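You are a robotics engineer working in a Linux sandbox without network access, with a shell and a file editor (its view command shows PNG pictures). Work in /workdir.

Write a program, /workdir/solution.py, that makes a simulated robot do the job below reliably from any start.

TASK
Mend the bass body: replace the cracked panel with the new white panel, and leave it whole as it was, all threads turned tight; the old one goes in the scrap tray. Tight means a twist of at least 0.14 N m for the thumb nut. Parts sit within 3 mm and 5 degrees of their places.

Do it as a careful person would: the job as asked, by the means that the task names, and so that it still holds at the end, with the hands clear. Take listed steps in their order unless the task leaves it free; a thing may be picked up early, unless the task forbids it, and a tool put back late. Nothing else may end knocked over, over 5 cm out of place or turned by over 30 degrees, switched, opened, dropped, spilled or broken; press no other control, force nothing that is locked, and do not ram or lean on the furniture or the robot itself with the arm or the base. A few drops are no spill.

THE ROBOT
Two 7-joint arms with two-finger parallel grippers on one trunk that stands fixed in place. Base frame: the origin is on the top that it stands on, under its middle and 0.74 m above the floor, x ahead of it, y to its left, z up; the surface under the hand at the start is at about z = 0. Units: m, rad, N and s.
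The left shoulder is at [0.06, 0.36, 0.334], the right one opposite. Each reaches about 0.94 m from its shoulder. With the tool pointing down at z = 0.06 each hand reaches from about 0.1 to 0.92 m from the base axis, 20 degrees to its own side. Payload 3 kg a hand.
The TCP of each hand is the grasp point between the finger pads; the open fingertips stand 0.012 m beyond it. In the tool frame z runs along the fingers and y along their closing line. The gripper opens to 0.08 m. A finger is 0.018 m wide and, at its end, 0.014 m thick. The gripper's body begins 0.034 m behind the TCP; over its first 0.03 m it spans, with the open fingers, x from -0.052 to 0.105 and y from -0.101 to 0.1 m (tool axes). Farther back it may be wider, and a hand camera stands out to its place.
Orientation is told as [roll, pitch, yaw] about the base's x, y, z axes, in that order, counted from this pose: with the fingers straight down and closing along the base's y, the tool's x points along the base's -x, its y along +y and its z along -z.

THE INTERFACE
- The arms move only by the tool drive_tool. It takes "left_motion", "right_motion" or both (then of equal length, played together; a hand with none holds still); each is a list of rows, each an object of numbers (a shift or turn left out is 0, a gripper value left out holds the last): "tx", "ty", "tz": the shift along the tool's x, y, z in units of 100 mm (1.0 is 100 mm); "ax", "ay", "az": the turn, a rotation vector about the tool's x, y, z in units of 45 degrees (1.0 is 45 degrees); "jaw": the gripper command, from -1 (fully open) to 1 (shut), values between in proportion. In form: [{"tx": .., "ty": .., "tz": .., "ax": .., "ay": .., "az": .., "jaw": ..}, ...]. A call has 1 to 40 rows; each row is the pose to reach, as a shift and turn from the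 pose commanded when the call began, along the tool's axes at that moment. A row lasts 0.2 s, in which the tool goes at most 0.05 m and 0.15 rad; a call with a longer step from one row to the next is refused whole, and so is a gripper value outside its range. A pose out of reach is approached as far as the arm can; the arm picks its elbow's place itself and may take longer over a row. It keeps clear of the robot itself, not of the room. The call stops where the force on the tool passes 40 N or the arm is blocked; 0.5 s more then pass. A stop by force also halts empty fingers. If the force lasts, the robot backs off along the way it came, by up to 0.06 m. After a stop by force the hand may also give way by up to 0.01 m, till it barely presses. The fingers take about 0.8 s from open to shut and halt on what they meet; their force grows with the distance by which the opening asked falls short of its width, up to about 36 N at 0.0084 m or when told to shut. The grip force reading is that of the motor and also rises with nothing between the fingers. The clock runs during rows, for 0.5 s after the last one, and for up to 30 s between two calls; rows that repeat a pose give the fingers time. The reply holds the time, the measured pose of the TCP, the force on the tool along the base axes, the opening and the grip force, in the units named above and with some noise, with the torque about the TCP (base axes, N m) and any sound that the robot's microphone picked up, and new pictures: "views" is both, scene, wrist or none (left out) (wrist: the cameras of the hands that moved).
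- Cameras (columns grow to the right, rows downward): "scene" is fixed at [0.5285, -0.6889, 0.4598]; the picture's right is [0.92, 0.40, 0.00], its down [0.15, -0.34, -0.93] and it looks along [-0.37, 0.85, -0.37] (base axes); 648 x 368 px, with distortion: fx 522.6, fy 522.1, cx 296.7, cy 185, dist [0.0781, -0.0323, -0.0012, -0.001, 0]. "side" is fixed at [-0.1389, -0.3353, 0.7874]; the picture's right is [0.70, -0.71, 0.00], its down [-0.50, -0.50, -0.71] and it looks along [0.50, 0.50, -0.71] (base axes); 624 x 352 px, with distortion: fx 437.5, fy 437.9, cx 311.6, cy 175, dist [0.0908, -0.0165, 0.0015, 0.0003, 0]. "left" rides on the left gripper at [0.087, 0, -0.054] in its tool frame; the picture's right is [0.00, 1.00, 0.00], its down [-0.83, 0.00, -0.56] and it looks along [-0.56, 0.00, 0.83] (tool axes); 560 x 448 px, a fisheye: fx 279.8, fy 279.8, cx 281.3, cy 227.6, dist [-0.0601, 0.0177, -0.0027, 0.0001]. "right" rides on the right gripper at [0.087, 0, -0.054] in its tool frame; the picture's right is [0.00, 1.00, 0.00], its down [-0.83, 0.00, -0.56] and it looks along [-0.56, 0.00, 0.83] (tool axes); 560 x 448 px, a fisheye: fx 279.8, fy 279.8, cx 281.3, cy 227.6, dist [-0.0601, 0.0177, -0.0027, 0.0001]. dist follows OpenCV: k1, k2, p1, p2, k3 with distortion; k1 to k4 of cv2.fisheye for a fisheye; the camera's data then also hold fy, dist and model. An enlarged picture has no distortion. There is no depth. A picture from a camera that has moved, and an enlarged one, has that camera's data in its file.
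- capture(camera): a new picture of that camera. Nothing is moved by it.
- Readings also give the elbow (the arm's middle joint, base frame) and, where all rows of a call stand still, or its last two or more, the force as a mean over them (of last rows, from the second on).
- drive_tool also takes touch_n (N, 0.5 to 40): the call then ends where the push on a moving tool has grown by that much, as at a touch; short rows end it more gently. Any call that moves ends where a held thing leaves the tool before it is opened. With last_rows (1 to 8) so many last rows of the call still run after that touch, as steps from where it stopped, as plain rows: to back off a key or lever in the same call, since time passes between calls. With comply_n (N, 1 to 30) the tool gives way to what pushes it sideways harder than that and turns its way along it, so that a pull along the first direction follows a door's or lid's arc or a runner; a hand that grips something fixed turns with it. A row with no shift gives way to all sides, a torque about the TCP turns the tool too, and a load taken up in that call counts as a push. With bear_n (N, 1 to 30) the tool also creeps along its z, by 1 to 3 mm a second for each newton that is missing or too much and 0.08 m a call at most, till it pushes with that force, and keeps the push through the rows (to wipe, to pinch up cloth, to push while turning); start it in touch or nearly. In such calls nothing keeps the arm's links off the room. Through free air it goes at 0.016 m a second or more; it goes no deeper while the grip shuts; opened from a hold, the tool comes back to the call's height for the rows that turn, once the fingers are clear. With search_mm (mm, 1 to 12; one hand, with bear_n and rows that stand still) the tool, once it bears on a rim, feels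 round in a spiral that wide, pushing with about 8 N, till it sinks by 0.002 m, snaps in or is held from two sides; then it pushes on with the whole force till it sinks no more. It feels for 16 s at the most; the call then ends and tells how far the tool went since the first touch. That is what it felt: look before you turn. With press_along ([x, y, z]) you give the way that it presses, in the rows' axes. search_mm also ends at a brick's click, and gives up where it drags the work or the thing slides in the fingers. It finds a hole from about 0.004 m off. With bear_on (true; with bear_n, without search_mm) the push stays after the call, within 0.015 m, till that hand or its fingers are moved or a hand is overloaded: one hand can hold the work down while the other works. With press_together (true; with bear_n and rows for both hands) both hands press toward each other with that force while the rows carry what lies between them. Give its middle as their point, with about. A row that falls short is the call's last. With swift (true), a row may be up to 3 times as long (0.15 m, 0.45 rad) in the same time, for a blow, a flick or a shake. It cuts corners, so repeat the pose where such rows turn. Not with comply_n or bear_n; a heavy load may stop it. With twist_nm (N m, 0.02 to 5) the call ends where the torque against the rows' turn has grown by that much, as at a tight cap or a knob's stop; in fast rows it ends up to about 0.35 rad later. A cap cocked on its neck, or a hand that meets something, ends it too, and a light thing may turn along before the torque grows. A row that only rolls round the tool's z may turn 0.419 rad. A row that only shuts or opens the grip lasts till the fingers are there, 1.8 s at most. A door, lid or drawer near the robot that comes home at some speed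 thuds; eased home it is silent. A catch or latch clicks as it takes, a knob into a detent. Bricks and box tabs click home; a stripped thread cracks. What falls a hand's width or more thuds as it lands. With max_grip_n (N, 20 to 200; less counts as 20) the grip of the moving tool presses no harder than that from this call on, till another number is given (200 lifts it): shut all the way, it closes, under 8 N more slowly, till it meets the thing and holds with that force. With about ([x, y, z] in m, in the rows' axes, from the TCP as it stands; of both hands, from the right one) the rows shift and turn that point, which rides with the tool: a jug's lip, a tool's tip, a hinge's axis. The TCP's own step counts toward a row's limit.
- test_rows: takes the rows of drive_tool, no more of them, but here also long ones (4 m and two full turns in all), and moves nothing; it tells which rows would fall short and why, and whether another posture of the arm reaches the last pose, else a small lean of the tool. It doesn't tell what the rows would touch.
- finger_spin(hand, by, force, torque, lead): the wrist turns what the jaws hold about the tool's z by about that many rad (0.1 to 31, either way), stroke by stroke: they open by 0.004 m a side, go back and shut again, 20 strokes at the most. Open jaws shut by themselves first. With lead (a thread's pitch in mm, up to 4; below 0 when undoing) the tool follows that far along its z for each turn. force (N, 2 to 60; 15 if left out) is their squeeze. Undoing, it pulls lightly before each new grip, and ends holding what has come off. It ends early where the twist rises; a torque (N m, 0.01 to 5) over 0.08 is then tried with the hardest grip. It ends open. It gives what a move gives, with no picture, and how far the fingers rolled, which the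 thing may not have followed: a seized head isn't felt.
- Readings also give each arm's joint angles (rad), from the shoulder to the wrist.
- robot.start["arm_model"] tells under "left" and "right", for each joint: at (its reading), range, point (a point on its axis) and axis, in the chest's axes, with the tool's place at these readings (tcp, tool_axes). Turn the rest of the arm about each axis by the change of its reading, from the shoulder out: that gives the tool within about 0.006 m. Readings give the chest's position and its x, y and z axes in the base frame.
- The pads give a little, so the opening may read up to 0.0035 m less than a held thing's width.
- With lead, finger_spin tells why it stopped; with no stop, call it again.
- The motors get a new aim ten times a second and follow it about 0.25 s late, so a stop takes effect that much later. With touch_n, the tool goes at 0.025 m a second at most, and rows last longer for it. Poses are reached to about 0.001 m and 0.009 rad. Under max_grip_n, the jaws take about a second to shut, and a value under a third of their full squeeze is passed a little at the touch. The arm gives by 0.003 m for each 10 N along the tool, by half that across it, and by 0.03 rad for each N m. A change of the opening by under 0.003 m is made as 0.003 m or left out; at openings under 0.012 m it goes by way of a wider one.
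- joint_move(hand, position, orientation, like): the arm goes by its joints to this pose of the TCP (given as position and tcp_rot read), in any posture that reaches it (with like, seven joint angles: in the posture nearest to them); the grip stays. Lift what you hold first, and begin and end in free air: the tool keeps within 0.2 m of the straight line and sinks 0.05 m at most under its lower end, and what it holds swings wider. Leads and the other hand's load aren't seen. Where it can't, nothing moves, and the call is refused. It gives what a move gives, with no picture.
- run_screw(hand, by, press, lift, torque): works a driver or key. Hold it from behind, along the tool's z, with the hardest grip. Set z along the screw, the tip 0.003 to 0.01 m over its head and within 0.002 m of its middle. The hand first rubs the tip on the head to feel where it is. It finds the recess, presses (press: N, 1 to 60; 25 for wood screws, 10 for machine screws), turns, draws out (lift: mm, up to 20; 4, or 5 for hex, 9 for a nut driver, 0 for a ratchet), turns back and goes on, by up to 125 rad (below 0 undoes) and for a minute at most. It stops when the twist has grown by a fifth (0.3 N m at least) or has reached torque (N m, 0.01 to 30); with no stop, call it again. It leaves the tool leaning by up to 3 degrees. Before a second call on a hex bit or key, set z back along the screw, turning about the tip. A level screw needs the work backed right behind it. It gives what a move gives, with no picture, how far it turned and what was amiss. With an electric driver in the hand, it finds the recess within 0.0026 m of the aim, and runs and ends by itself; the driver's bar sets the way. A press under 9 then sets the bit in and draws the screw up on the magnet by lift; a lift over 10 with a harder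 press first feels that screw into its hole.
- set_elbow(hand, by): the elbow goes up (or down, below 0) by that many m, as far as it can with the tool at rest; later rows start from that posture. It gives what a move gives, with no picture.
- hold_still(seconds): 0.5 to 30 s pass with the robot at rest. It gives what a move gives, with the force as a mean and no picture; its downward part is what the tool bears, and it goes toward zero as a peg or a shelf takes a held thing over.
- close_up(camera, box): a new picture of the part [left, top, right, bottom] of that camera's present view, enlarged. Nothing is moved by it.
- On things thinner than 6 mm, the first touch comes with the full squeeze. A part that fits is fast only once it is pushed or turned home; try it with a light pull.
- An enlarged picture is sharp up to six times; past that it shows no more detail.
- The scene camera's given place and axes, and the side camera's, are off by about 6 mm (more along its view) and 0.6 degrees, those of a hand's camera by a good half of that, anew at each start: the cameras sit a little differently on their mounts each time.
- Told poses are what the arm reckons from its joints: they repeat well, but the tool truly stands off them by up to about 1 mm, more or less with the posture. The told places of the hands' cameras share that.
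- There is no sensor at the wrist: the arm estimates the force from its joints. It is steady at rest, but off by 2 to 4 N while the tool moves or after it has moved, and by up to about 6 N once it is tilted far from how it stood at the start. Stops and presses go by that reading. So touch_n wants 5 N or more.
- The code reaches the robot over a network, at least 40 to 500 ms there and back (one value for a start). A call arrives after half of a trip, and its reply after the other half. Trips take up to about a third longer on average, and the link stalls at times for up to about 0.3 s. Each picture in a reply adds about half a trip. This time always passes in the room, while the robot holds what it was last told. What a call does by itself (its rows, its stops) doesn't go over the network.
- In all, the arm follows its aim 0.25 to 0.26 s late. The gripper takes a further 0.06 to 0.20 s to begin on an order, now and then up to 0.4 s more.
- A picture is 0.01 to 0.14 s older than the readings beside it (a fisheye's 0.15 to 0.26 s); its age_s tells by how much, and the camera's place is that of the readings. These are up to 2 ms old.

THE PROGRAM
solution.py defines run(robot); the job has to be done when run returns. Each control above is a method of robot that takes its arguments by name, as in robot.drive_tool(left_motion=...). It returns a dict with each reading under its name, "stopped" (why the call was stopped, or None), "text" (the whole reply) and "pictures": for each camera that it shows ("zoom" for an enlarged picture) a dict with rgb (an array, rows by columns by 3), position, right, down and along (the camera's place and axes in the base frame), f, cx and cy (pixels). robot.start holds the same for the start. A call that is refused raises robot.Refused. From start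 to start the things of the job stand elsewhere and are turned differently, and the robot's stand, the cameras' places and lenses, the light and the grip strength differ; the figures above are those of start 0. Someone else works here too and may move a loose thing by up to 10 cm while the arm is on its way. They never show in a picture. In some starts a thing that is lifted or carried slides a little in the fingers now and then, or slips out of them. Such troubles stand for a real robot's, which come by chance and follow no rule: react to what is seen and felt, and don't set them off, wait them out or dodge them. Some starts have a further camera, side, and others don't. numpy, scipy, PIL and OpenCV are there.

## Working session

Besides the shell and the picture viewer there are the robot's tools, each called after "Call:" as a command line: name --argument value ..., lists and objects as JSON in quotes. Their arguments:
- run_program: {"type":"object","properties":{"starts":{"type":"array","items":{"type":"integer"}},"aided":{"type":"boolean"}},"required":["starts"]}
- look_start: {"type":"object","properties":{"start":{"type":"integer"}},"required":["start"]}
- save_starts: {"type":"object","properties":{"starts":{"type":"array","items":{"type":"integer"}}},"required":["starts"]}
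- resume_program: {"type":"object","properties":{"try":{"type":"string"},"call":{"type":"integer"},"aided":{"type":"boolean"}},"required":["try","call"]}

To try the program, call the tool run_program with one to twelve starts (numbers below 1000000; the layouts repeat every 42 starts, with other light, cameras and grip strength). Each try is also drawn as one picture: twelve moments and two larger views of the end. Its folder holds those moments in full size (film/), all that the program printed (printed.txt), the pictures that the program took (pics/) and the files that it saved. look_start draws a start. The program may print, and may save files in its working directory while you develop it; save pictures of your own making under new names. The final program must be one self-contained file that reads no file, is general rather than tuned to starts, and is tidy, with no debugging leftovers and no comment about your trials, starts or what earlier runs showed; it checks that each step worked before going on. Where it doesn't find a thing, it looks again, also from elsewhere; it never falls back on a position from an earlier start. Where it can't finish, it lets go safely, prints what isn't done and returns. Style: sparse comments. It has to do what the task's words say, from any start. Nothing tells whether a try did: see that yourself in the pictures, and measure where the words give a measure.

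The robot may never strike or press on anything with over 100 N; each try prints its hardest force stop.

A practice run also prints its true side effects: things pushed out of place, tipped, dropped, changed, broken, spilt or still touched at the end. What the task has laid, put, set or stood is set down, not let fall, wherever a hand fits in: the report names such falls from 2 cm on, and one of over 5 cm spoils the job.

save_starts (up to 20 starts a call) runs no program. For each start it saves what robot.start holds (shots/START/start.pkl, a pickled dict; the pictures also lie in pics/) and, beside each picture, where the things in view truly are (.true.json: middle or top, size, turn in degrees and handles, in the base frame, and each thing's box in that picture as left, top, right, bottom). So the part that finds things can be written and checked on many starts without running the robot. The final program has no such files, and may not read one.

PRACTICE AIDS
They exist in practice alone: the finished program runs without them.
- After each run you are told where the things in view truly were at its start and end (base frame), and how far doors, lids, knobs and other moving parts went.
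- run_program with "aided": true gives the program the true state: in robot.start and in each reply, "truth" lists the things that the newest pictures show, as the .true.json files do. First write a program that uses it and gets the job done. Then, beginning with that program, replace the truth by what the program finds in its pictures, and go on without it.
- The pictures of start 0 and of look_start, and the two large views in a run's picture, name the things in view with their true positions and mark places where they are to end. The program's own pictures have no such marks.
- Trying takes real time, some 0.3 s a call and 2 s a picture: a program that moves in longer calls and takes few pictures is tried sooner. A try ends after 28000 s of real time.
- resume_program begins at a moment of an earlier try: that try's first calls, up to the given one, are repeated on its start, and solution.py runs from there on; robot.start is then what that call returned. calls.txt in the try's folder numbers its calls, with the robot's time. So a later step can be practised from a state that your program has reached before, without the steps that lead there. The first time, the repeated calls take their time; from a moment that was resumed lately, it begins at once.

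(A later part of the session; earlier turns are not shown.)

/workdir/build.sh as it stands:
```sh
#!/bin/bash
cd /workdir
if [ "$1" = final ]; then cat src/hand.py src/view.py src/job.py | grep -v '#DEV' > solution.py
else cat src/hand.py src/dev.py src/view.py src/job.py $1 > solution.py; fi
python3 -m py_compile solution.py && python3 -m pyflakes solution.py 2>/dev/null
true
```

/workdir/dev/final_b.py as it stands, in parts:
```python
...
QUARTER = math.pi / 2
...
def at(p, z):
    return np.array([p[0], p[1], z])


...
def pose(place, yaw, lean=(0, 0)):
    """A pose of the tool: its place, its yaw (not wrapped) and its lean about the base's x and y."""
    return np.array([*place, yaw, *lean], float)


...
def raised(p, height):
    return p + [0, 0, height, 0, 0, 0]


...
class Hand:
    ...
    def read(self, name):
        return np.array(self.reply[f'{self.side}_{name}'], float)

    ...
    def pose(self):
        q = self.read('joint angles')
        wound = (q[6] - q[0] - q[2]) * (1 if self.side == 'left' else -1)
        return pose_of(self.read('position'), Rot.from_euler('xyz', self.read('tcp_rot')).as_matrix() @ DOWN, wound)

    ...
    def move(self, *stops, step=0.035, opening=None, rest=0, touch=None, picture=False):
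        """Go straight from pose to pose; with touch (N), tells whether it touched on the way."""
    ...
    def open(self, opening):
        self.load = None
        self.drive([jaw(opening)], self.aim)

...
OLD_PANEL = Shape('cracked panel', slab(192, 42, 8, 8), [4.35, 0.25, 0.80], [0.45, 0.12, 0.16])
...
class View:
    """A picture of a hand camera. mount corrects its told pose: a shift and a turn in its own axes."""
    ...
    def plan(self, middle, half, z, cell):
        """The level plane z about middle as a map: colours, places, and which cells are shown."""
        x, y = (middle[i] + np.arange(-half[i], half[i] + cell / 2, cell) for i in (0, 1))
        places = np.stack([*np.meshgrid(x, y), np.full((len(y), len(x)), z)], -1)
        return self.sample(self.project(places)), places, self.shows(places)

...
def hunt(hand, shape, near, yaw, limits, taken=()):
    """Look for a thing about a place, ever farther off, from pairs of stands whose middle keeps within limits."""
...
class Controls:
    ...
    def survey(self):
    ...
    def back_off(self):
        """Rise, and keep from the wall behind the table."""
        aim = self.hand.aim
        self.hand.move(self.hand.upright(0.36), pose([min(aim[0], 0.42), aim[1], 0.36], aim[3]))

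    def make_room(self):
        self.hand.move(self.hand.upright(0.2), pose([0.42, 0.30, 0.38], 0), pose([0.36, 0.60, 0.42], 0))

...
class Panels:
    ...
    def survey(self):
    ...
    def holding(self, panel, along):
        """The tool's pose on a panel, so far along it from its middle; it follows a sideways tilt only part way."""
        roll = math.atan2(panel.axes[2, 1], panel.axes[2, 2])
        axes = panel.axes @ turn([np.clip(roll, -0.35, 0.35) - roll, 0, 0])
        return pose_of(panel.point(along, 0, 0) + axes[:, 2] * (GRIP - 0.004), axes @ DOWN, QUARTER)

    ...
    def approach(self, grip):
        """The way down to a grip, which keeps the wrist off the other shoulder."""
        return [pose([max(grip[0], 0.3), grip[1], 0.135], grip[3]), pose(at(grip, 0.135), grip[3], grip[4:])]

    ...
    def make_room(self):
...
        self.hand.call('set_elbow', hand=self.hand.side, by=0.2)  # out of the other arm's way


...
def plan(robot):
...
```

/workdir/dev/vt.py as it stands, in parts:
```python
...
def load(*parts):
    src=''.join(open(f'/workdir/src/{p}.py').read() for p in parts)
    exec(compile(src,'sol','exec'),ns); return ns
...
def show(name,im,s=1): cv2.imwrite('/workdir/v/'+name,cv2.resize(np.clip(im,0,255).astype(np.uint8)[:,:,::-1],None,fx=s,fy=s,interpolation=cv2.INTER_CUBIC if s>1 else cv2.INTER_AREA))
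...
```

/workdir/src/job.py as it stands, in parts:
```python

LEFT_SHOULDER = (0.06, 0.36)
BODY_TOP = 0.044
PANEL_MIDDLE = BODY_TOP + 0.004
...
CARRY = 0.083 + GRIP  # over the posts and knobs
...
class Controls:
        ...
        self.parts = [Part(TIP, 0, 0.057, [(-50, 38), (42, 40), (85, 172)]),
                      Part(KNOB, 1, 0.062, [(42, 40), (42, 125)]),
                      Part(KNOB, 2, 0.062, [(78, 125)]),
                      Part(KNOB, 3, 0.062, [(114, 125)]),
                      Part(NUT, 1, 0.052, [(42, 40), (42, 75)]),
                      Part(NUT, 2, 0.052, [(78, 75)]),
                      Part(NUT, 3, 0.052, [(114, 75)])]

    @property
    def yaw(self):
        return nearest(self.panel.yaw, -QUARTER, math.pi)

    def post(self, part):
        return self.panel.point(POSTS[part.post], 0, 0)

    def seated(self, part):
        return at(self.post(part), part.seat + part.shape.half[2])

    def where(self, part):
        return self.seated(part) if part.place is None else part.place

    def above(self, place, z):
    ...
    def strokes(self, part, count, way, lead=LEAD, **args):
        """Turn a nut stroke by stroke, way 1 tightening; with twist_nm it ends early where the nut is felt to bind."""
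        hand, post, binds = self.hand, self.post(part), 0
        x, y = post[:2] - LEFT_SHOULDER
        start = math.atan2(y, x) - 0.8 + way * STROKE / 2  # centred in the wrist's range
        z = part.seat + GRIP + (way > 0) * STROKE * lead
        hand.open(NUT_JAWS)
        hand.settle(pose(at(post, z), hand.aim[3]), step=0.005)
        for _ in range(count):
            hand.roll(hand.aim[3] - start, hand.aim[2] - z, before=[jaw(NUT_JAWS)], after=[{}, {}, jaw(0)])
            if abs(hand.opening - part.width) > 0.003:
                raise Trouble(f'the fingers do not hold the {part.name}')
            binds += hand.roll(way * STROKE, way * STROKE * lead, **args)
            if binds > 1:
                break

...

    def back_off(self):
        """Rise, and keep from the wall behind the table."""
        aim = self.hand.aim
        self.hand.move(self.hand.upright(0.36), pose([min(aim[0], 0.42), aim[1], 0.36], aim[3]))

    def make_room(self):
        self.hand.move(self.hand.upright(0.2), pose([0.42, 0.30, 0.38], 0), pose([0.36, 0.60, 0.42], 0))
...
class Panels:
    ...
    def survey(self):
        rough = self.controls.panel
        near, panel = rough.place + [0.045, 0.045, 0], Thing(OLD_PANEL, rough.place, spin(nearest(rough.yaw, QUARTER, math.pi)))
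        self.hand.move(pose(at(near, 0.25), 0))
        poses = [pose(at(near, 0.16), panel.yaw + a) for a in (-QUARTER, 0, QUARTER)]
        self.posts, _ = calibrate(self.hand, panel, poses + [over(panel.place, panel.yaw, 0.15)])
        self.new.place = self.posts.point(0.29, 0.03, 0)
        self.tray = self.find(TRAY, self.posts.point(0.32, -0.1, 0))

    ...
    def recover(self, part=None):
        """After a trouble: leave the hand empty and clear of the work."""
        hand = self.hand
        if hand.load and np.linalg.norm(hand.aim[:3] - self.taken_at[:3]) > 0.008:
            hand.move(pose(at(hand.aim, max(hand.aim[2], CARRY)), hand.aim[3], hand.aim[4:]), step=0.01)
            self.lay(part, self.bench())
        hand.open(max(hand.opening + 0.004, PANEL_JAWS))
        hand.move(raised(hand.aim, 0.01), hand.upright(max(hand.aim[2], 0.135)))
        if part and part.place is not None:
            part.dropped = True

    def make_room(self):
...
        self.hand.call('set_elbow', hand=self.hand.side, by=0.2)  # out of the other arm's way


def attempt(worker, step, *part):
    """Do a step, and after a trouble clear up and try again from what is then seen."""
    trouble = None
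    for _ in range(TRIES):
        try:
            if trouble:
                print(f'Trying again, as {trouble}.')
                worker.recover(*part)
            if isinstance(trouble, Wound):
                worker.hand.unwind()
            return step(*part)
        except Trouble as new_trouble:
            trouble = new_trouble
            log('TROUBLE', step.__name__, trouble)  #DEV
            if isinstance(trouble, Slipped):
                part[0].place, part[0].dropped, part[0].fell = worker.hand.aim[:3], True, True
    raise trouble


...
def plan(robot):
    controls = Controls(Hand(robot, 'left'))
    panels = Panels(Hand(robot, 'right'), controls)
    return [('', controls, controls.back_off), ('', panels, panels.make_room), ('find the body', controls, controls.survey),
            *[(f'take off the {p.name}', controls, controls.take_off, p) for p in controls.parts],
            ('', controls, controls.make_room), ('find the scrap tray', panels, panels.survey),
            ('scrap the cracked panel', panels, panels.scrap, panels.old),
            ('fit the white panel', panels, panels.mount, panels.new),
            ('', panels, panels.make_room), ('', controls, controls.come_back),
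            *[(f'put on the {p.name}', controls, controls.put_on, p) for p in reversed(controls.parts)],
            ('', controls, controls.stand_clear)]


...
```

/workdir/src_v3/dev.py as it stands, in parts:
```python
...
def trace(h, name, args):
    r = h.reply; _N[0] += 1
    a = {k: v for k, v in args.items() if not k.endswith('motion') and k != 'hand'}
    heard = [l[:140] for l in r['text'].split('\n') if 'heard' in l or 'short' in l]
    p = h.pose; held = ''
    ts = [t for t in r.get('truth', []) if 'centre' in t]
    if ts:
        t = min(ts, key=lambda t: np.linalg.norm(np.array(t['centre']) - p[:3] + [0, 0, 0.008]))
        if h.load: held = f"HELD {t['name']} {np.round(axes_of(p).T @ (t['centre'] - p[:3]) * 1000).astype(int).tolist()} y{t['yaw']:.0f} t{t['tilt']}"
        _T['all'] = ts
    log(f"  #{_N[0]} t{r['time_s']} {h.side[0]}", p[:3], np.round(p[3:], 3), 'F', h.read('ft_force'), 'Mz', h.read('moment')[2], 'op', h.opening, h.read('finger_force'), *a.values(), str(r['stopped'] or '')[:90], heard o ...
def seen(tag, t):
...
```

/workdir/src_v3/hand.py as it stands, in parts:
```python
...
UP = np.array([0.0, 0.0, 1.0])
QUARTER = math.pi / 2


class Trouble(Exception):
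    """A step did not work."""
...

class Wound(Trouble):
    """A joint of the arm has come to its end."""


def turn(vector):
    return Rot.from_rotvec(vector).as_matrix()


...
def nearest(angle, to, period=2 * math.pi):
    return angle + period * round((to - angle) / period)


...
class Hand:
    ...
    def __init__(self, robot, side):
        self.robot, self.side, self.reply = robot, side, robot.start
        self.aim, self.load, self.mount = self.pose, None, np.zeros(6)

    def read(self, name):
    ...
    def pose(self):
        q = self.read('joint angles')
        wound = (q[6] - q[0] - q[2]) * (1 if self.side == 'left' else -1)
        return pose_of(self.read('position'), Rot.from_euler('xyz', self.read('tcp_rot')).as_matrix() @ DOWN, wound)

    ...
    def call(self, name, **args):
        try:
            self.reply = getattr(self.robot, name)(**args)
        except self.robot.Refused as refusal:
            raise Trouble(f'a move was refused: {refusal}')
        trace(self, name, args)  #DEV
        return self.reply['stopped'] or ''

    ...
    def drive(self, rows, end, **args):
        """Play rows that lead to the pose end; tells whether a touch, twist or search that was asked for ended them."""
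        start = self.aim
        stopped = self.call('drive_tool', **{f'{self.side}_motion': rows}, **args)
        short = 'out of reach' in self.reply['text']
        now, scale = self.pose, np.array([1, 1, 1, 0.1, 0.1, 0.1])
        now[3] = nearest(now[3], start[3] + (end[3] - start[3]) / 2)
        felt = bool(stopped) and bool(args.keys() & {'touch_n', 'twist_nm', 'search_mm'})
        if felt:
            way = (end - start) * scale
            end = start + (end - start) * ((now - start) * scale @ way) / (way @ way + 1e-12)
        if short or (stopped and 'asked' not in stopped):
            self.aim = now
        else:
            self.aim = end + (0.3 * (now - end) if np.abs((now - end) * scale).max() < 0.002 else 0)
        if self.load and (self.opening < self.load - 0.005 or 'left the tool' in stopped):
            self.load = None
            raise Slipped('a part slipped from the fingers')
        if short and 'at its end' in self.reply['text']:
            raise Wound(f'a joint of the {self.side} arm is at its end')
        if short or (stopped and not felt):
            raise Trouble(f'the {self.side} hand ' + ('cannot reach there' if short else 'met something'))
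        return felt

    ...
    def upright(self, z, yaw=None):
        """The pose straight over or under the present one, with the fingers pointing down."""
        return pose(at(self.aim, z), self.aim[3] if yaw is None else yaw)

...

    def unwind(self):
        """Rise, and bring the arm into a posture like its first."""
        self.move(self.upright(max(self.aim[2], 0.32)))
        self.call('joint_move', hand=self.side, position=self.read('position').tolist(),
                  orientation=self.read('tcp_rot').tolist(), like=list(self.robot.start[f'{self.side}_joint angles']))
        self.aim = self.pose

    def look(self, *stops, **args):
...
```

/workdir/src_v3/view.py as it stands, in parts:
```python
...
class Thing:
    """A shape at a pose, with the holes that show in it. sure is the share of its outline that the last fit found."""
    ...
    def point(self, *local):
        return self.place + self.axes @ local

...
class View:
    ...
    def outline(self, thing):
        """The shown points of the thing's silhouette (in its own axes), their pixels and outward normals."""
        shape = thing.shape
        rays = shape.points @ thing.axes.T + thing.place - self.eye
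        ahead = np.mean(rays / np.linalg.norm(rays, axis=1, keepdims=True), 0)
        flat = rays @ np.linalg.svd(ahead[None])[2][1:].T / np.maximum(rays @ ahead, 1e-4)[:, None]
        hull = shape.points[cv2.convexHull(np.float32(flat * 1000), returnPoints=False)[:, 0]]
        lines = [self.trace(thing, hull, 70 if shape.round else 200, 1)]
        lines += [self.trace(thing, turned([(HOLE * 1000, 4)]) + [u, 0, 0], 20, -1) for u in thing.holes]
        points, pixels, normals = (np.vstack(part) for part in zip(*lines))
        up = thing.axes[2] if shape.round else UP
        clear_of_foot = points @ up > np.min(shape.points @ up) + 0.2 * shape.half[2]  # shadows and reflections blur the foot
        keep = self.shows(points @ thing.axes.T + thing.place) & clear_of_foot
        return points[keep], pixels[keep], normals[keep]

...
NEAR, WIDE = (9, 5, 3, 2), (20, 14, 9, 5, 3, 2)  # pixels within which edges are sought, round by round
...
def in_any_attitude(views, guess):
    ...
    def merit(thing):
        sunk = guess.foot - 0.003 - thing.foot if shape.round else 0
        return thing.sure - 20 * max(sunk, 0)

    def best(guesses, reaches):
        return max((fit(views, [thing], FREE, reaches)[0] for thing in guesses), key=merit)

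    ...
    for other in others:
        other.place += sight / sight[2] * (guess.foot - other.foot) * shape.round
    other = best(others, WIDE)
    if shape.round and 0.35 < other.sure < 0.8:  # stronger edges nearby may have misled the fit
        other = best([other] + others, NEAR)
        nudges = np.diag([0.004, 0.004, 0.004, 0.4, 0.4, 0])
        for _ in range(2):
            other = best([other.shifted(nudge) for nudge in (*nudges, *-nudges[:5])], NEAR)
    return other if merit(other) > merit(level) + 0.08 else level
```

Call:
resume_program --try "051_start124" --call 191 --aided true

```text
start 124: the program ran to its end; ended at 450 s after 0 calls; force stops 0; side effects: gb cracked is still touched; picture: runs/053_start124/film.png
truly, at the start (base frame, m): white panel middle [0.223, 0.275, 0.012], turned -90.0 degrees; thumb nut middle [0.254, 0.059, 0.056], turned -90.0 degrees; dome knob middle [0.254, 0.059, 0.071], turned -90.0 degrees; thumb nut middle [0.254, 0.011, 0.056], turned -90.0 degrees; dome knob middle [0.254, 0.011, 0.071], turned -90.0 degrees; thumb nut middle [0.254, -0.037, 0.056], turned -90.0 degrees; dome knob middle [0.254, -0.037, 0.071], turned -90.0 degrees; switch tip middle [0.254, -0.085, 0.067], turned -90.0 degrees; cracked panel middle [0.254, -0.013, 0.048], turned -90.0 degrees; scrap tray top [0.36, 0.332, 0.004], turned -97.0 degrees; leaflet middle [0.566, 0.361, 0.133], turned -93.0 degrees; scrap tray middle [0.36, 0.332, 0.013], turned -97.0 degrees; bass body middle [0.349, -0.09, 0.038], turned -90.0 degrees
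truly, at the end (base frame, m): white panel middle [0.223, 0.275, 0.012], turned -90.0 degrees; thumb nut middle [0.33, 0.101, 0.048], turned 126.0 degrees; dome knob middle [0.38, 0.101, 0.053], turned -90.0 degrees; thumb nut middle [0.33, 0.065, 0.048], turned 125.0 degrees; dome knob middle [0.38, 0.064, 0.053], turned -90.0 degrees; thumb nut middle [0.33, 0.03, 0.048], turned 124.0 degrees; dome knob middle [0.38, 0.028, 0.053], turned -91.0 degrees; switch tip middle [0.427, 0.072, 0.054], turned -90.0 degrees; cracked panel middle [0.279, 0.233, 0.084], turned -91.0 degrees; scrap tray top [0.36, 0.332, 0.004], turned -97.0 degrees; scrap tray middle [0.36, 0.332, 0.013], turned -97.0 degrees; leaflet middle [0.566, 0.361, 0.133], turned -93.0 degrees; bass body middle [0.349, -0.089, 0.038], turned -90.0 degrees
time_s: 449.5
left_position: [0.3595, 0.5992, 0.4206]
left_tcp_rot: [0.002, 0.003, 0.0]
left_ft_force: [2.9, 0.9, -0.8]
left_moment: [-0.15, 0.28, 0.1]
left_opening: 0.034
left_finger_force: 0.1
left_joint angles: [-0.562, -0.559, -0.091, 2.386, -0.052, 1.316, -0.625]
left_elbow: [-0.027, 0.314, 0.645]
right_position: [0.2776, 0.2333, 0.0937]
right_tcp_rot: [-0.001, 0.0, 1.557]
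right_ft_force: [1.3, -1.1, 0.1]
right_moment: [0.1, 0.24, -0.03]
right_opening: 0.041
right_finger_force: 32.4
right_joint angles: [-1.651, -0.604, 2.859, 1.892, 0.251, 0.681, -0.499]
right_elbow: [0.103, -0.118, 0.5488]
right hand out of reach, approached as far as the arm can: row 11 (row 11: the arm would meet the other arm; short by 0.011 m and 0.0 rad)
right joints allow a turn about the tool's z of: [0.0, -3.142]
chest position: [0.0001, -0.0001, 0.3339]
chest axes: [[1.0, 0.0, 0.0], [0.0, 1.0, 0.0], [0.0, 0.0, 1.0]]
```

```bash
cd /workdir && python3 - <<'E'
p='src/dev.py'; s=open(p).read()
s=s.replace("heard or '', held)","heard or '', held, 'Q', np.round(h.read('joint angles'), 1))")
open(p,'w').write(s)
E
cat > src/t12.py <<'E'


def run(robot):
    steps = plan(robot); c = steps[0][1]; p = steps[1][1]; h = p.hand
    def q(tag): print(tag, np.round(h.read('joint angles')[:3], 1).tolist(), end=' ')
    print([np.round(j['range'], 2).tolist() for j in robot.start['arm_model']['right']['joints']] if 'joints' in robot.start['arm_model']['right'] else list(robot.start['arm_model']['right']))
    c.back_off(); p.make_room(); q('park'); c.survey(); c.make_room()
    for k in range(3):
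        p.survey(); q('tray')
        try:
            g = p.holding(p.posts, 0)
            h.move(p.approach(g)[0]); h.move(raised(g, 0.1)); h.move(raised(g, 0.045)); q('grip')
            h.move(raised(g, 0.045) + [0.015, 0.235, 0, 0, 0, 0], pose(at(p.tray.place, 0.08), QUARTER), step=0.025); q('over')
        except Trouble as t:
            q(str(t))
        h.move(pose([0.38, h.aim[1], 0.2], QUARTER)); p.make_room(); q('park'); print()
E
./build.sh src/t12.py; python3 -c "
import pickle,glob
d=pickle.load(open(sorted(glob.glob('shots/*/start.pkl'))[0],'rb')); print(str(d['arm_model']['right'])[:900])"
```

```text
{'at': [0.15935, -0.16197, 0.08308, 2.41135, 0.01693, 0.89099, 0.23073], 'range': [[-2.86234, 2.86234], [-1.72788, 1.72788], [-2.86234, 2.86234], [0.10472, 3.03687], [-2.86234, 2.86234], [-0.57596, 3.12414], [-3.64774, 2.07694]], 'point': [[0.06, -0.36, 0.0], [0.06, -0.36, 0.0], [0.0097, -0.3681, 0.3119], [0.0887, -0.3484, 0.3252], [0.4297, -0.267, 0.1481], [0.4297, -0.267, 0.1481], [0.5155, -0.2468, 0.0412]], 'axis': [[0.0, 0.0, 1.0], [-0.1586, 0.9873, 0.0], [-0.1592, -0.0256, 0.9869], [-0.239, 0.9709, -0.0134], [0.7575, 0.1778, -0.6282], [-0.2287, 0.9735, -0.0002], [0.0006, -0.0001, -1.0]], 'slides': [False, False, False, False, False, False, False], 'tcp': [0.5155, -0.2469, -0.0588], 'tool_axes': [[-1.0, 0.0001, -0.0006], [0.0001, 1.0, -0.0001], [0.0006, -0.0001, -1.0]]}
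```

Call:
run_program --starts '[124,105,129,134]' --aided true

```text
start 124: the program ran to its end; ended at 189 s after 78 calls; force stops 0; side effects: none; picture: runs/054_start124/film.png
truly, at the start (base frame, m): white panel middle [0.223, 0.275, 0.012], turned -90.0 degrees; thumb nut middle [0.254, 0.059, 0.056], turned -90.0 degrees; dome knob middle [0.254, 0.059, 0.071], turned -90.0 degrees; thumb nut middle [0.254, 0.011, 0.056], turned -90.0 degrees; dome knob middle [0.254, 0.011, 0.071], turned -90.0 degrees; thumb nut middle [0.254, -0.037, 0.056], turned -90.0 degrees; dome knob middle [0.254, -0.037, 0.071], turned -90.0 degrees; switch tip middle [0.254, -0.085, 0.067], turned -90.0 degrees; cracked panel middle [0.254, -0.013, 0.048], turned -90.0 degrees; scrap tray top [0.36, 0.332, 0.004], turned -97.0 degrees; leaflet middle [0.566, 0.361, 0.133], turned -93.0 degrees; scrap tray middle [0.36, 0.332, 0.013], turned -97.0 degrees; bass body middle [0.349, -0.09, 0.038], turned -90.0 degrees
truly, at the end (base frame, m): white panel middle [0.223, 0.275, 0.012], turned -90.0 degrees; thumb nut middle [0.254, 0.059, 0.056], turned -90.0 degrees; dome knob middle [0.254, 0.059, 0.071], turned -90.0 degrees; thumb nut middle [0.254, 0.011, 0.056], turned -90.0 degrees; dome knob middle [0.254, 0.011, 0.071], turned -90.0 degrees; thumb nut middle [0.254, -0.037, 0.056], turned -90.0 degrees; dome knob middle [0.254, -0.037, 0.071], turned -90.0 degrees; switch tip middle [0.254, -0.085, 0.067], turned -90.0 degrees; cracked panel middle [0.254, -0.013, 0.048], turned -90.0 degrees; scrap tray top [0.36, 0.332, 0.004], turned -97.0 degrees; patch plug middle [0.291, -0.521, 0.007], turned 132.0 degrees; patch plug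 middle [0.249, -0.521, 0.007], turned 8.0 degrees; power plug middle [0.207, -0.528, 0.006], turned 8.0 degrees; patch lead middle [0.27, -0.638, 0.003]; power plug middle [0.165, -0.528, 0.006], turned 98.0 degrees
['at', 'range', 'point', 'axis', 'slides', 'tcp', 'tool_axes']
park [-0.1, -0.6, -0.2] tray [-1.6, -0.9, 2.3] grip [-0.8, -0.2, 2.0] over [-1.6, -1.1, 2.5] park [-2.8, 0.7, 2.5] 
tray [-1.6, -0.9, 2.4] grip [-1.0, -0.1, 2.1] over [-1.6, -1.1, 2.5] park [-2.8, 0.6, 2.6] 
tray [-1.6, -0.9, 2.4] grip [-1.1, -0.1, 2.2] over [-1.6, -1.1, 2.5] park [-2.8, 0.6, 2.6]

start 105: the program ran to its end; ended at 171 s after 78 calls; force stops 0; side effects: none; picture: runs/054_start105/film.png
truly, at the start (base frame, m): white panel middle [0.224, 0.277, 0.012], turned -91.0 degrees; thumb nut middle [0.254, 0.059, 0.056], turned -90.0 degrees; dome knob middle [0.254, 0.059, 0.071], turned -90.0 degrees; thumb nut middle [0.254, 0.011, 0.056], turned -90.0 degrees; dome knob middle [0.254, 0.011, 0.071], turned -90.0 degrees; thumb nut middle [0.254, -0.037, 0.056], turned -90.0 degrees; dome knob middle [0.254, -0.037, 0.071], turned -90.0 degrees; switch tip middle [0.254, -0.085, 0.067], turned -90.0 degrees; cracked panel middle [0.254, -0.013, 0.048], turned -90.0 degrees; scrap tray top [0.321, 0.295, 0.004], turned -86.0 degrees; leaflet middle [0.567, 0.367, 0.133], turned -93.0 degrees; scrap tray middle [0.321, 0.295, 0.013], turned -86.0 degrees; bass body middle [0.349, -0.09, 0.038], turned -90.0 degrees
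truly, at the end (base frame, m): white panel middle [0.224, 0.277, 0.012], turned -91.0 degrees; thumb nut middle [0.254, 0.059, 0.056], turned -90.0 degrees; dome knob middle [0.254, 0.059, 0.071], turned -90.0 degrees; thumb nut middle [0.254, 0.011, 0.056], turned -90.0 degrees; dome knob middle [0.254, 0.011, 0.071], turned -90.0 degrees; thumb nut middle [0.254, -0.037, 0.056], turned -90.0 degrees; dome knob middle [0.254, -0.037, 0.071], turned -90.0 degrees; switch tip middle [0.254, -0.085, 0.067], turned -90.0 degrees; cracked panel middle [0.254, -0.013, 0.048], turned -90.0 degrees; scrap tray top [0.321, 0.295, 0.004], turned -86.0 degrees; patch plug middle [0.291, -0.521, 0.007], turned 132.0 degrees; patch plug middle [0.249, -0.521, 0.007], turned 8.0 degrees; power plug middle [0.207, -0.528, 0.006], turned 8.0 degrees; patch lead middle [0.27, -0.638, 0.003]; power plug middle [0.165, -0.528, 0.006], turned 98.0 degrees
['at', 'range', 'point', 'axis', 'slides', 'tcp', 'tool_axes']
park [-0.0, -0.6, -0.3] tray [0.7, 0.9, 0.9] grip [-0.3, 0.2, 1.2] over [0.6, 1.0, 0.7] park [-0.5, -0.5, 0.1] 
tray [-1.5, -1.0, 2.2] grip [-0.6, -0.4, 1.8] over [-1.4, -0.9, 2.5] park [-2.7, 0.7, 2.5] 
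tray [-1.6, -0.9, 2.4] grip [-1.0, -0.1, 2.1] over [-1.5, -0.9, 2.5] park [-2.7, 0.7, 2.5]

start 129: the program ran to its end; ended at 178 s after 75 calls; force stops 0; side effects: none; picture: runs/054_start129/film.png
truly, at the start (base frame, m): white panel middle [0.273, 0.275, 0.012], turned -90.0 degrees; thumb nut middle [0.304, 0.059, 0.056], turned -90.0 degrees; dome knob middle [0.304, 0.059, 0.071], turned -90.0 degrees; thumb nut middle [0.304, 0.011, 0.056], turned -90.0 degrees; dome knob middle [0.304, 0.011, 0.071], turned -90.0 degrees; thumb nut middle [0.304, -0.037, 0.056], turned -90.0 degrees; dome knob middle [0.304, -0.037, 0.071], turned -90.0 degrees; switch tip middle [0.304, -0.085, 0.067], turned -90.0 degrees; cracked panel middle [0.304, -0.013, 0.048], turned -90.0 degrees; scrap tray top [0.401, 0.322, 0.004], turned -104.0 degrees; leaflet middle [0.618, 0.371, 0.133], turned -89.0 degrees; scrap tray middle [0.401, 0.322, 0.013], turned -104.0 degrees; bass body middle [0.399, -0.09, 0.038], turned -90.0 degrees
truly, at the end (base frame, m): white panel middle [0.273, 0.275, 0.012], turned -90.0 degrees; thumb nut middle [0.304, 0.059, 0.056], turned -90.0 degrees; dome knob middle [0.304, 0.059, 0.071], turned -90.0 degrees; thumb nut middle [0.304, 0.011, 0.056], turned -90.0 degrees; dome knob middle [0.304, 0.011, 0.071], turned -90.0 degrees; thumb nut middle [0.304, -0.037, 0.056], turned -90.0 degrees; dome knob middle [0.304, -0.037, 0.071], turned -90.0 degrees; switch tip middle [0.304, -0.085, 0.067], turned -90.0 degrees; cracked panel middle [0.304, -0.013, 0.048], turned -90.0 degrees; scrap tray top [0.401, 0.322, 0.004], turned -104.0 degrees; patch plug middle [0.341, -0.521, 0.007], turned 132.0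 degrees; patch plug middle [0.299, -0.521, 0.007], turned 8.0 degrees; power plug middle [0.257, -0.528, 0.006], turned 8.0 degrees; patch lead middle [0.32, -0.638, 0.003]; power plug middle [0.215, -0.528, 0.006], turned 98.0 degrees; power lead middle [0.236, -0.635, 0.003]
['at', 'range', 'point', 'axis', 'slides', 'tcp', 'tool_axes']
park [-0.2, -0.6, -0.1] tray [-1.8, -1.1, 2.5] grip [-1.0, -0.3, 2.1] over [-1.6, -1.2, 2.4] park [-2.8, 0.6, 2.6] 
tray [-1.8, -1.0, 2.5] grip [-1.0, -0.3, 2.1] over [-1.6, -1.2, 2.4] park [-2.8, 0.7, 2.6] 
tray [-1.8, -1.0, 2.5] grip [-1.0, -0.3, 2.1] over [-1.6, -1.2, 2.4] park [-2.9, 0.6, 2.6]

start 134: the program ran to its end; ended at 169 s after 78 calls; force stops 0; side effects: none; picture: runs/054_start134/film.png
truly, at the start (base frame, m): white panel middle [0.223, 0.175, 0.012], turned -90.0 degrees; thumb nut middle [0.254, -0.041, 0.056], turned -90.0 degrees; dome knob middle [0.254, -0.041, 0.071], turned -90.0 degrees; thumb nut middle [0.254, -0.089, 0.056], turned -90.0 degrees; dome knob middle [0.254, -0.089, 0.071], turned -90.0 degrees; thumb nut middle [0.254, -0.137, 0.056], turned -90.0 degrees; dome knob middle [0.254, -0.137, 0.071], turned -90.0 degrees; switch tip middle [0.254, -0.185, 0.067], turned -90.0 degrees; cracked panel middle [0.254, -0.113, 0.048], turned -90.0 degrees; scrap tray top [0.365, 0.216, 0.004], turned -108.0 degrees; leaflet middle [0.577, 0.26, 0.133], turned -90.0 degrees; bass body middle [0.349, -0.19, 0.038], turned -90.0 degrees; scrap tray middle [0.365, 0.216, 0.013], turned -108.0 degrees
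truly, at the end (base frame, m): white panel middle [0.223, 0.175, 0.012], turned -90.0 degrees; thumb nut middle [0.254, -0.041, 0.056], turned -90.0 degrees; dome knob middle [0.254, -0.041, 0.071], turned -90.0 degrees; thumb nut middle [0.254, -0.089, 0.056], turned -90.0 degrees; dome knob middle [0.254, -0.089, 0.071], turned -90.0 degrees; thumb nut middle [0.254, -0.137, 0.056], turned -90.0 degrees; dome knob middle [0.254, -0.137, 0.071], turned -90.0 degrees; switch tip middle [0.254, -0.185, 0.067], turned -90.0 degrees; cracked panel middle [0.254, -0.113, 0.048], turned -90.0 degrees; scrap tray top [0.365, 0.216, 0.004], turned -108.0 degrees; patch plug middle [0.291, -0.621, 0.007], turned 132.0 degrees; patch plug middle [0.249, -0.621, 0.007], turned 8.0 degrees; power plug middle [0.207, -0.628, 0.006], turned 8.0 degrees
['at', 'range', 'point', 'axis', 'slides', 'tcp', 'tool_axes']
park [0.1, -0.6, -0.4] tray [0.5, 0.5, 0.7] grip [0.3, -0.1, 0.7] over [0.6, 0.8, 0.5] park [-0.2, -0.6, -0.1] 
tray [0.3, 0.6, 0.9] grip [-0.1, -0.2, 1.2] over [-1.4, -0.8, 2.4] park [-2.8, 0.7, 2.6] 
tray [-1.4, -0.6, 2.2] grip [-1.3, 0.2, 2.0] over [-1.4, -0.8, 2.5] park [-2.8, 0.7, 2.5]
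```

```bash
cd /workdir && for s in 124 105; do grep " r \[" runs/054_start$s/log.txt | head -22 | sed 's/ F \[.*\] Mz.* Q / Q /; s/, /,/g' | cut -c1-120; echo; done; grep " l \[" runs/054_start124/log.txt | head -12 | sed 's/ F \[.*\] Mz.* Q / Q /; s/, /,/g' | cut -c1-120
```

```text
  #2 t5.4 r [0.4203,-0.4797,0.3602] [1.57,0.003,0.002] Q [0.3,-0.6,-0.5,2.5,-0.3,1.2,-1.6]
  #3 t6.9 r [0.4204,-0.4795,0.3604] [1.57,0.003,0.002] Q [-0.1,-0.6,-0.2,2.5,-0.1,1.2,-1.8]
  #16 t44.0 r [0.2992,0.0325,0.2496] [-0.002,-0.005,-0.002] Q [-0.2,-0.4,1.2,2.4,0.5,0.9,0.7]
  #18 t46.8 r [0.2994,0.0317,0.1601] [0.002,0.0,-0.002] Q [-0.7,-0.2,1.8,2.5,0.4,0.6,0.8]
  #20 t50.8 r [0.2993,0.0312,0.1598] [1.569,-0.003,0.0] Q [-1.0,-0.1,2.0,2.5,0.2,0.6,-0.7]
  #22 t54.9 r [0.299,0.0312,0.1594] [3.14,-0.001,0.003] Q [-1.1,-0.1,2.1,2.5,0.1,0.6,-2.2]
  #24 t58.9 r [0.2544,0.0739,0.1501] [1.573,0.0,-0.002] Q [-0.9,-0.2,2.1,2.5,0.3,0.6,-0.7]
  #25 t60.5 r [0.3001,0.0735,0.1349] [1.574,-0.002,0.002] Q [-1.1,-0.3,2.2,2.4,0.5,0.6,-0.9]
  #27 t62.3 r [0.2996,0.0733,0.2702] [1.572,0.004,-0.003] Q [-0.9,0.2,2.0,2.3,-0.2,0.9,-0.3]
  #28 t65.0 r [0.3168,0.3272,0.2697] [1.572,0.0,0.0] Q [-1.4,-0.8,2.3,1.2,0.6,1.3,-0.6]
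  #29 t67.3 r [0.3871,0.3268,0.27] [1.572,0.0,0.0] Q [-1.6,-0.9,2.3,1.0,0.7,1.4,-0.7]
  #30 t72.5 r [0.2993,-0.0128,0.1346] [1.574,0.004,-0.002] Q [-0.7,-0.1,1.7,2.7,0.3,0.5,-0.8]
  #31 t73.7 r [0.2535,-0.0123,0.1585] [1.573,0.002,-0.003] Q [-0.1,-0.3,1.2,2.7,0.5,0.6,-0.9]
  #32 t75.1 r [0.2537,-0.0126,0.1033] [1.573,-0.002,-0.0] Q [-0.8,-0.2,2.0,2.7,0.5,0.4,-0.9]
  #33 t80.0 r [0.3604,0.3328,0.0795] [1.574,-0.004,-0.0] Q [-1.6,-1.1,2.5,1.2,0.7,1.1,-0.7]
  #34 t81.5 r [0.3795,0.3332,0.1994] [1.573,0.0,0.0] Q [-1.6,-1.0,2.4,1.1,0.6,1.3,-0.7]
  #35 t88.8 r [0.42,-0.48,0.3595] [1.569,0.002,0.004] Q [-2.1,1.2,2.2,2.4,-0.9,1.7,-1.1]
  #36 t90.7 r [0.4197,-0.4788,0.3591] [1.571,0.002,0.004] Q [-2.8,0.7,2.5,2.5,-0.4,1.2,-1.6]
  #37 t95.4 r [0.2994,0.0319,0.2495] [-0.002,0.0,0.0] Q [-1.4,0.2,2.4,2.5,-0.2,0.8,1.2]
  #39 t98.0 r [0.2985,0.0315,0.1598] [-0.002,0.0,0.0] Q [-1.3,-0.1,2.3,2.5,0.1,0.6,1.0]
  #41 t102.1 r [0.2987,0.0316,0.1601] [1.573,0.003,-0.002] Q [-1.3,-0.1,2.3,2.5,0.1,0.6,-0.6]
  #43 t106.2 r [0.2987,0.0327,0.1596] [3.145,-0.002,0.003] Q [-1.4,-0.1,2.4,2.5,0.1,0.6,-2.2]

  #2 t5.4 r [0.4201,-0.4796,0.36] [1.571,-0.002,0.002] Q [0.1,-0.6,-0.4,2.5,-0.2,1.2,-1.7]
  #3 t6.5 r [0.42,-0.4797,0.3598] [1.569,0.0,0.002] Q [-0.0,-0.6,-0.3,2.5,-0.2,1.2,-1.8]
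  #16 t41.5 r [0.2984,0.0332,0.2508] [-0.003,-0.002,-0.003] Q [-0.1,-0.3,1.1,2.5,0.4,0.9,0.8]
  #18 t43.9 r [0.2989,0.0324,0.1594] [0.0,0.0,-0.002] Q [-0.2,0.1,1.2,2.5,-0.2,0.6,1.2]
  #20 t47.6 r [0.2984,0.0327,0.1602] [1.573,-0.002,-0.0] Q [-0.4,0.3,1.4,2.5,-0.6,0.7,-0.1]
  #22 t51.4 r [0.2986,0.0327,0.1602] [3.145,0.0,0.0] Q [-0.5,0.7,1.5,2.5,-1.0,0.9,-1.4]
  #24 t55.1 r [0.2534,0.0752,0.1507] [1.567,0.0,0.0] Q [-0.2,0.4,1.3,2.4,-0.6,0.7,0.0]
  #25 t56.6 r [0.3003,0.0746,0.1347] [1.569,0.0,0.002] Q [-0.1,0.5,1.1,2.4,-0.7,0.7,-0.0]
  #27 t58.0 r [0.3002,0.0744,0.2705] [1.569,0.004,-0.002] Q [-0.7,0.4,1.8,2.3,-0.5,1.0,-0.2]
  #28 t60.6 r [0.3179,0.3269,0.2697] [1.576,0.0,-0.002] Q [0.6,0.9,0.9,1.2,-0.7,1.3,-0.1]
  #29 t62.7 r [0.3883,0.3264,0.2695] [1.576,0.001,0.0] Q [0.7,0.9,0.9,1.0,-0.7,1.4,-0.2]
  #30 t68.4 r [0.2997,-0.0125,0.1348] [1.568,-0.002,0.0] Q [-0.6,0.3,1.4,2.6,-0.5,0.5,-0.2]
  #31 t69.4 r [0.2542,-0.0125,0.159] [1.567,-0.0,-0.004] Q [-0.9,0.3,1.8,2.7,-0.6,0.6,-0.1]
  #32 t70.4 r [0.253,-0.0125,0.1032] [1.569,-0.002,0.0] Q [-0.3,0.2,1.2,2.7,-0.6,0.4,-0.1]
  #33 t73.8 r [0.3203,0.2951,0.0804] [1.569,-0.003,0.002] Q [0.6,1.0,0.7,1.5,-0.8,1.0,0.0]
  #34 t75.3 r [0.3801,0.2949,0.2001] [1.569,0.002,-0.0] Q [0.6,0.9,0.8,1.4,-0.6,1.2,-0.1]
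  #35 t81.5 r [0.4215,-0.4805,0.359] [1.574,0.002,0.005] Q [-0.5,-0.5,0.1,2.5,0.1,1.2,-2.0]
  #36 t82.4 r [0.4217,-0.4796,0.3588] [1.572,-0.002,0.006] Q [-0.5,-0.5,0.1,2.5,0.1,1.2,-1.9]
  #37 t86.2 r [0.2992,0.0327,0.2497] [-0.005,0.002,-0.0] Q [-0.4,-0.8,1.4,2.4,0.9,1.2,0.4]
  #39 t88.1 r [0.299,0.0326,0.1601] [0.004,0.002,0.0] Q [-0.6,-0.8,1.6,2.4,1.0,1.0,0.3]
  #41 t91.8 r [0.2994,0.0334,0.1601] [1.571,0.002,0.0] Q [-0.6,-0.4,1.7,2.5,0.7,0.7,-1.0]
  #43 t95.5 r [0.2991,0.0329,0.1598] [3.145,-0.002,-0.003] Q [-0.8,-0.2,1.9,2.5,0.3,0.6,-2.3]

  #1 t1.1 l [0.4195,0.3854,0.3601] [0.0,0.0,-0.004] Q [-0.1,-0.6,0.0,2.6,0.0,1.2,-0.1]
  #4 t7.8 l [0.4197,0.3853,0.3597] [0.0,0.0,0.0] Q [-0.1,-0.6,0.0,2.6,0.0,1.2,-0.1]
  #5 t11.8 l [0.3001,-0.0803,0.2998] [-1.573,0.0,0.002] Q [0.6,-0.1,0.5,2.3,0.1,1.0,-0.6]
  #7 t17.2 l [0.2542,-0.0203,0.1501] [0.0,-0.002,0.004] Q [0.5,-0.0,0.6,2.6,0.0,0.5,1.1]
  #9 t21.3 l [0.2547,-0.0204,0.1495] [-1.571,-0.0,-0.002] Q [0.5,-0.0,0.6,2.6,0.0,0.5,-0.5]
  #11 t25.5 l [0.2544,-0.0201,0.1503] [-3.145,0.0,0.0] Q [0.6,-0.0,0.6,2.6,0.0,0.5,-2.1]
  #13 t28.6 l [0.2543,-0.0204,0.1499] [-4.173,-0.003,0.001] Q [0.6,-0.0,0.5,2.6,0.0,0.5,-3.1]
  #14 t34.5 l [0.2542,-0.0137,0.1501] [-1.565,0.0,-0.001] Q [0.5,-0.0,0.6,2.7,0.0,0.5,-0.5]
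  #15 t40.1 l [0.3601,0.5999,0.4217] [-0.002,0.002,0.004] Q [-0.3,-0.6,-0.3,2.4,-0.2,1.3,-0.5]
```

```bash
cd /workdir && cp -r src src_v4 && python3 - <<'E'
def edit(p, pairs):
    s=open(p).read()
    for a,b in pairs:
        assert s.count(a)==1,(a,s.count(a))
        s=s.replace(a,b)
    open(p,'w').write(s)
edit('src/hand.py',[
('QUARTER = math.pi / 2\n','QUARTER = math.pi / 2\nLEFT_SHOULDER = (0.06, 0.36)\n'),
('''class Wound(Trouble):
    """A joint of the arm has come to its end."""''','''class Stuck(Trouble):
    """The arm cannot go on in its posture."""'''),
('''        if short and 'at its end' in self.reply['text']:
            raise Wound(f'a joint of the {self.side} arm is at its end')
        if short or (stopped and not felt):
            raise Trouble(f'the {self.side} hand ' + ('cannot reach there' if short else 'met something'))
''','''        if short:
            raise Stuck(f'the {self.side} hand cannot reach there')
        if stopped and not felt:
            raise Trouble(f'the {self.side} hand met something')
'''),
('''        self.robot, self.side, self.reply = robot, side, robot.start
''','''        self.robot, self.side, self.reply = robot, side, robot.start
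        self.sign = 1 if side == 'left' else -1
'''),
("wound = (q[6] - q[0] - q[2]) * (1 if self.side == 'left' else -1)","wound = (q[6] - q[0] - q[2]) * self.sign"),
('''    def unwind(self):
        """Rise, and bring the arm into a posture like its first."""
        self.move(self.upright(max(self.aim[2], 0.32)))
        self.call('joint_move', hand=self.side, position=self.read('position').tolist(),
                  orientation=self.read('tcp_rot').tolist(), like=list(self.robot.start[f'{self.side}_joint angles']))
        self.aim = self.pose
''','''    def heading(self, place):
        """The way from the shoulder to a place."""
        return math.atan2(place[1] - self.sign * LEFT_SHOULDER[1], place[0] - LEFT_SHOULDER[0])

    def back_off(self):
        """Rise, and keep from the wall behind the table."""
        self.move(self.upright(0.36), pose([min(self.aim[0], 0.42), self.aim[1], 0.36], self.aim[3]))

    def swing(self, to):
        """Go by the joints to an upright pose in free air; unlike a straight way, this leaves the arm untwisted."""
        heading = self.heading(to)
        self.call('joint_move', hand=self.side, position=to[:3].tolist(), orientation=[0, 0, float(nearest(to[3], 0))],
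                  like=[-self.sign * heading, 0, 0, 2.4, 0, 0.9, float(self.sign * (to[3] - heading))])
        self.aim = self.pose

    def unwind(self):
        self.back_off()
        self.swing(self.aim)
'''),
])
edit('src/job.py',[
('LEFT_SHOULDER = (0.06, 0.36)\n',''),
('''        x, y = post[:2] - LEFT_SHOULDER
        start = math.atan2(y, x) - 0.8''','''        start = hand.heading(post) - 0.8'''),
('''    def back_off(self):
        """Rise, and keep from the wall behind the table."""
        aim = self.hand.aim
        self.hand.move(self.hand.upright(0.36), pose([min(aim[0], 0.42), aim[1], 0.36], aim[3]))

''',''),
("[('', controls, controls.back_off),","[('', controls, controls.hand.back_off),"),
("self.hand.move(pose(at(near, 0.25), 0))","self.hand.swing(pose(at(near, 0.28), 0))"),
('''        self.hand.move(self.hand.upright(0.36), pose([0.42, -0.48, 0.36], QUARTER))
        self.hand.call('set_elbow', hand=self.hand.side, by=0.2)  # out of the other arm's way
''','''        self.hand.back_off()
        self.hand.swing(pose([0.42, -0.48, 0.36], QUARTER))
'''),
("isinstance(trouble, Wound)","isinstance(trouble, Stuck)"),
('''            hand.move(pose(at(hand.aim, max(hand.aim[2], CARRY)), hand.aim[3], hand.aim[4:]), step=0.01)
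''','''            if hand.aim[2] < CARRY - 0.006:
                hand.move(raised(hand.aim, CARRY - hand.aim[2]), step=0.01)
'''),
])
edit('src/view.py',[
('''    @property
    def lies(self):''','''    @property
    def roll(self):
        return math.atan2(self.axes[2, 1], self.axes[2, 2])

    @property
    def lies(self):'''),
("        up = thing.axes[2] if shape.round else UP\n","        up = thing.axes[2] if shape.round else np.trunc(thing.axes[2] / np.abs(thing.axes[2]).max())\n"),
('''    return other if merit(other) > merit(level) + 0.08 else level
''','''    if not shape.round and max(level.sure, other.sure) < 0.8:
        on_edge = best([Thing(shape, guess.point(0, side, 0), guess.axes @ turn([roll, 0, 0]))
                        for roll in (-1.4, -0.9, 0.9, 1.4) for side in (-0.01, 0.01)], WIDE)
        other = on_edge if abs(on_edge.roll) > 0.5 and on_edge.sure > other.sure else other
    return other if merit(other) > merit(level) + 0.08 else level
'''),
])
E
sed -i 's/c.back_off()/c.hand.back_off()/' src/t12.py; cat dev/dl.py; ls runs/051_start134/pics/*right.png | sed -n '8,16p'; cat runs/051_start134/pics/$(ls runs/051_start134/pics | grep right.json | sed -n 12p) | tr -d ' \n' | cut -c1-500
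```

```text
import sys,glob,re; sys.path.insert(0,'dev')
from vt import *
def drops(pat='041'):
    for f in sorted(glob.glob(f'/workdir/runs/{pat}_start*/drop*.pkl'),key=lambda f:[int(x) for x in re.findall(r'\d+',f)]):
        d=pickle.load(open(f,'rb')); d['id']='_'.join(re.findall(r'\d+',f)); yield d
if __name__=='__main__':
    for d in drops():
        t=d['fell']; print(d['id'],d['name'],np.round((np.array(t['centre'])-d['slip'])*1000).astype(int).tolist(),round(t['centre'][2]*1000),t['tilt'],len(d['looks']),end=' | ')
    print(d['looks'][0][2][:3], d['looks'][0][0].keys())
runs/051_start134/pics/225_right.png
runs/051_start134/pics/226_right.png
runs/051_start134/pics/231_right.png
runs/051_start134/pics/238_right.png
runs/051_start134/pics/239_right.png
runs/051_start134/pics/242_right.png
runs/051_start134/pics/243_right.png
runs/051_start134/pics/246_right.png
runs/051_start134/pics/247_right.png
{"position":[0.3702,-0.0827,0.3239],"right":[-1.0,-0.0013,-0.0018],"down":[-0.0021,0.8264,0.563],"along":[0.0007,0.5631,-0.8264],"f":279.8,"cx":281.3,"cy":227.6,"fy":279.8,"dist":[-0.0601,0.0177,-0.0027,0.0001],"model":"fisheye","age_s":0.179}
```

```bash
cd /workdir && cat > dev/ev12.py <<'E'
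import sys,json; sys.path.insert(0,'dev')
from dl import *
from PIL import Image
S=load('hand','view','job'); S['log']=lambda *a:None
S['seen']=lambda tag,t: print('  ',tag,np.round(t.place,4),'yaw',round(math.degrees(t.yaw)),'roll',round(math.degrees(t.roll)),round(t.sure,2))
globals().update({k:v for k,v in S.items() if not k.startswith('__')})
def V(n):
    f=f'runs/051_start134/pics/{n}_right'; p=json.load(open(f+'.json')); p['rgb']=np.array(Image.open(f+'.png').convert('RGB')); return View(p,np.zeros(6),True)
ims=[]
for pair in ((238,239),(242,243),(246,247)):
    vs=[V(n) for n in pair]
    class H:
        aim=np.array([0,0,.17,0,0,0.]); it=iter(vs)
        def reaches(s,p): return True
        def upright(s,z): return s.aim
        def move(s,*a,**k): pass
        def look(s,*a): return next(s.it)
    print(pair,[np.round(v.eye,3).tolist() for v in vs])
    try: t=hunt(H(),OLD_PANEL,np.array([0.258,-0.07,0.097]),QUARTER,((0.335,-0.6),(0.42,0.6)))
    except StopIteration: print('  none')
    ims.append(np.hstack([v.rgb[60:330,140:520] for v in vs]))
show('m.png',np.vstack(ims[:2]))
E
python3 dev/ev12.py
```

```text
(238, 239) [[0.3, -0.082, 0.324], [0.37, -0.083, 0.324]]
   cand [ 0.5406 -0.0406 -0.0035] yaw 90 roll 50 0.42
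   cand [0.4533 0.1414 0.0273] yaw 104 roll -85 0.57
   cand [0.2568 0.1507 0.0004] yaw 90 roll 74 0.63
   cand [0.2578 0.1497 0.0012] yaw 90 roll 71 0.63
   cand [ 0.4845  0.1577 -0.0129] yaw 91 roll 74 0.75
   cand [0.258  0.149  0.0017] yaw 90 roll 70 0.61
  none
(242, 243) [[0.3, -0.081, 0.354], [0.37, -0.082, 0.354]]
   cand [0.4621 0.1473 0.0032] yaw 90 roll 0 0.43
   cand [ 0.5438 -0.0406 -0.0067] yaw 90 roll 44 0.48
   cand [ 0.2532  0.1516 -0.0019] yaw 90 roll 83 0.61
   cand [ 0.4822  0.1573 -0.014 ] yaw 91 roll 81 0.74
   cand [ 0.2533  0.1512 -0.0016] yaw 90 roll 83 0.63
   cand [0.2579 0.1494 0.0011] yaw 90 roll 70 0.62
  none
(246, 247) [[0.301, 0.038, 0.323], [0.371, 0.038, 0.324]]
   cand [0.4629 0.1447 0.0023] yaw 90 roll 0 0.45
   cand [0.4098 0.142  0.0096] yaw 72 roll 60 0.57
   cand [ 0.2509  0.1444 -0.0023] yaw 90 roll -90 0.67
   cand [0.2599 0.1445 0.002 ] yaw 90 roll 63 0.67
   cand [ 0.255   0.1445 -0.0013] yaw 90 roll 78 0.67
   cand [0.4091 0.1412 0.009 ] yaw 72 roll 62 0.56
  none
```

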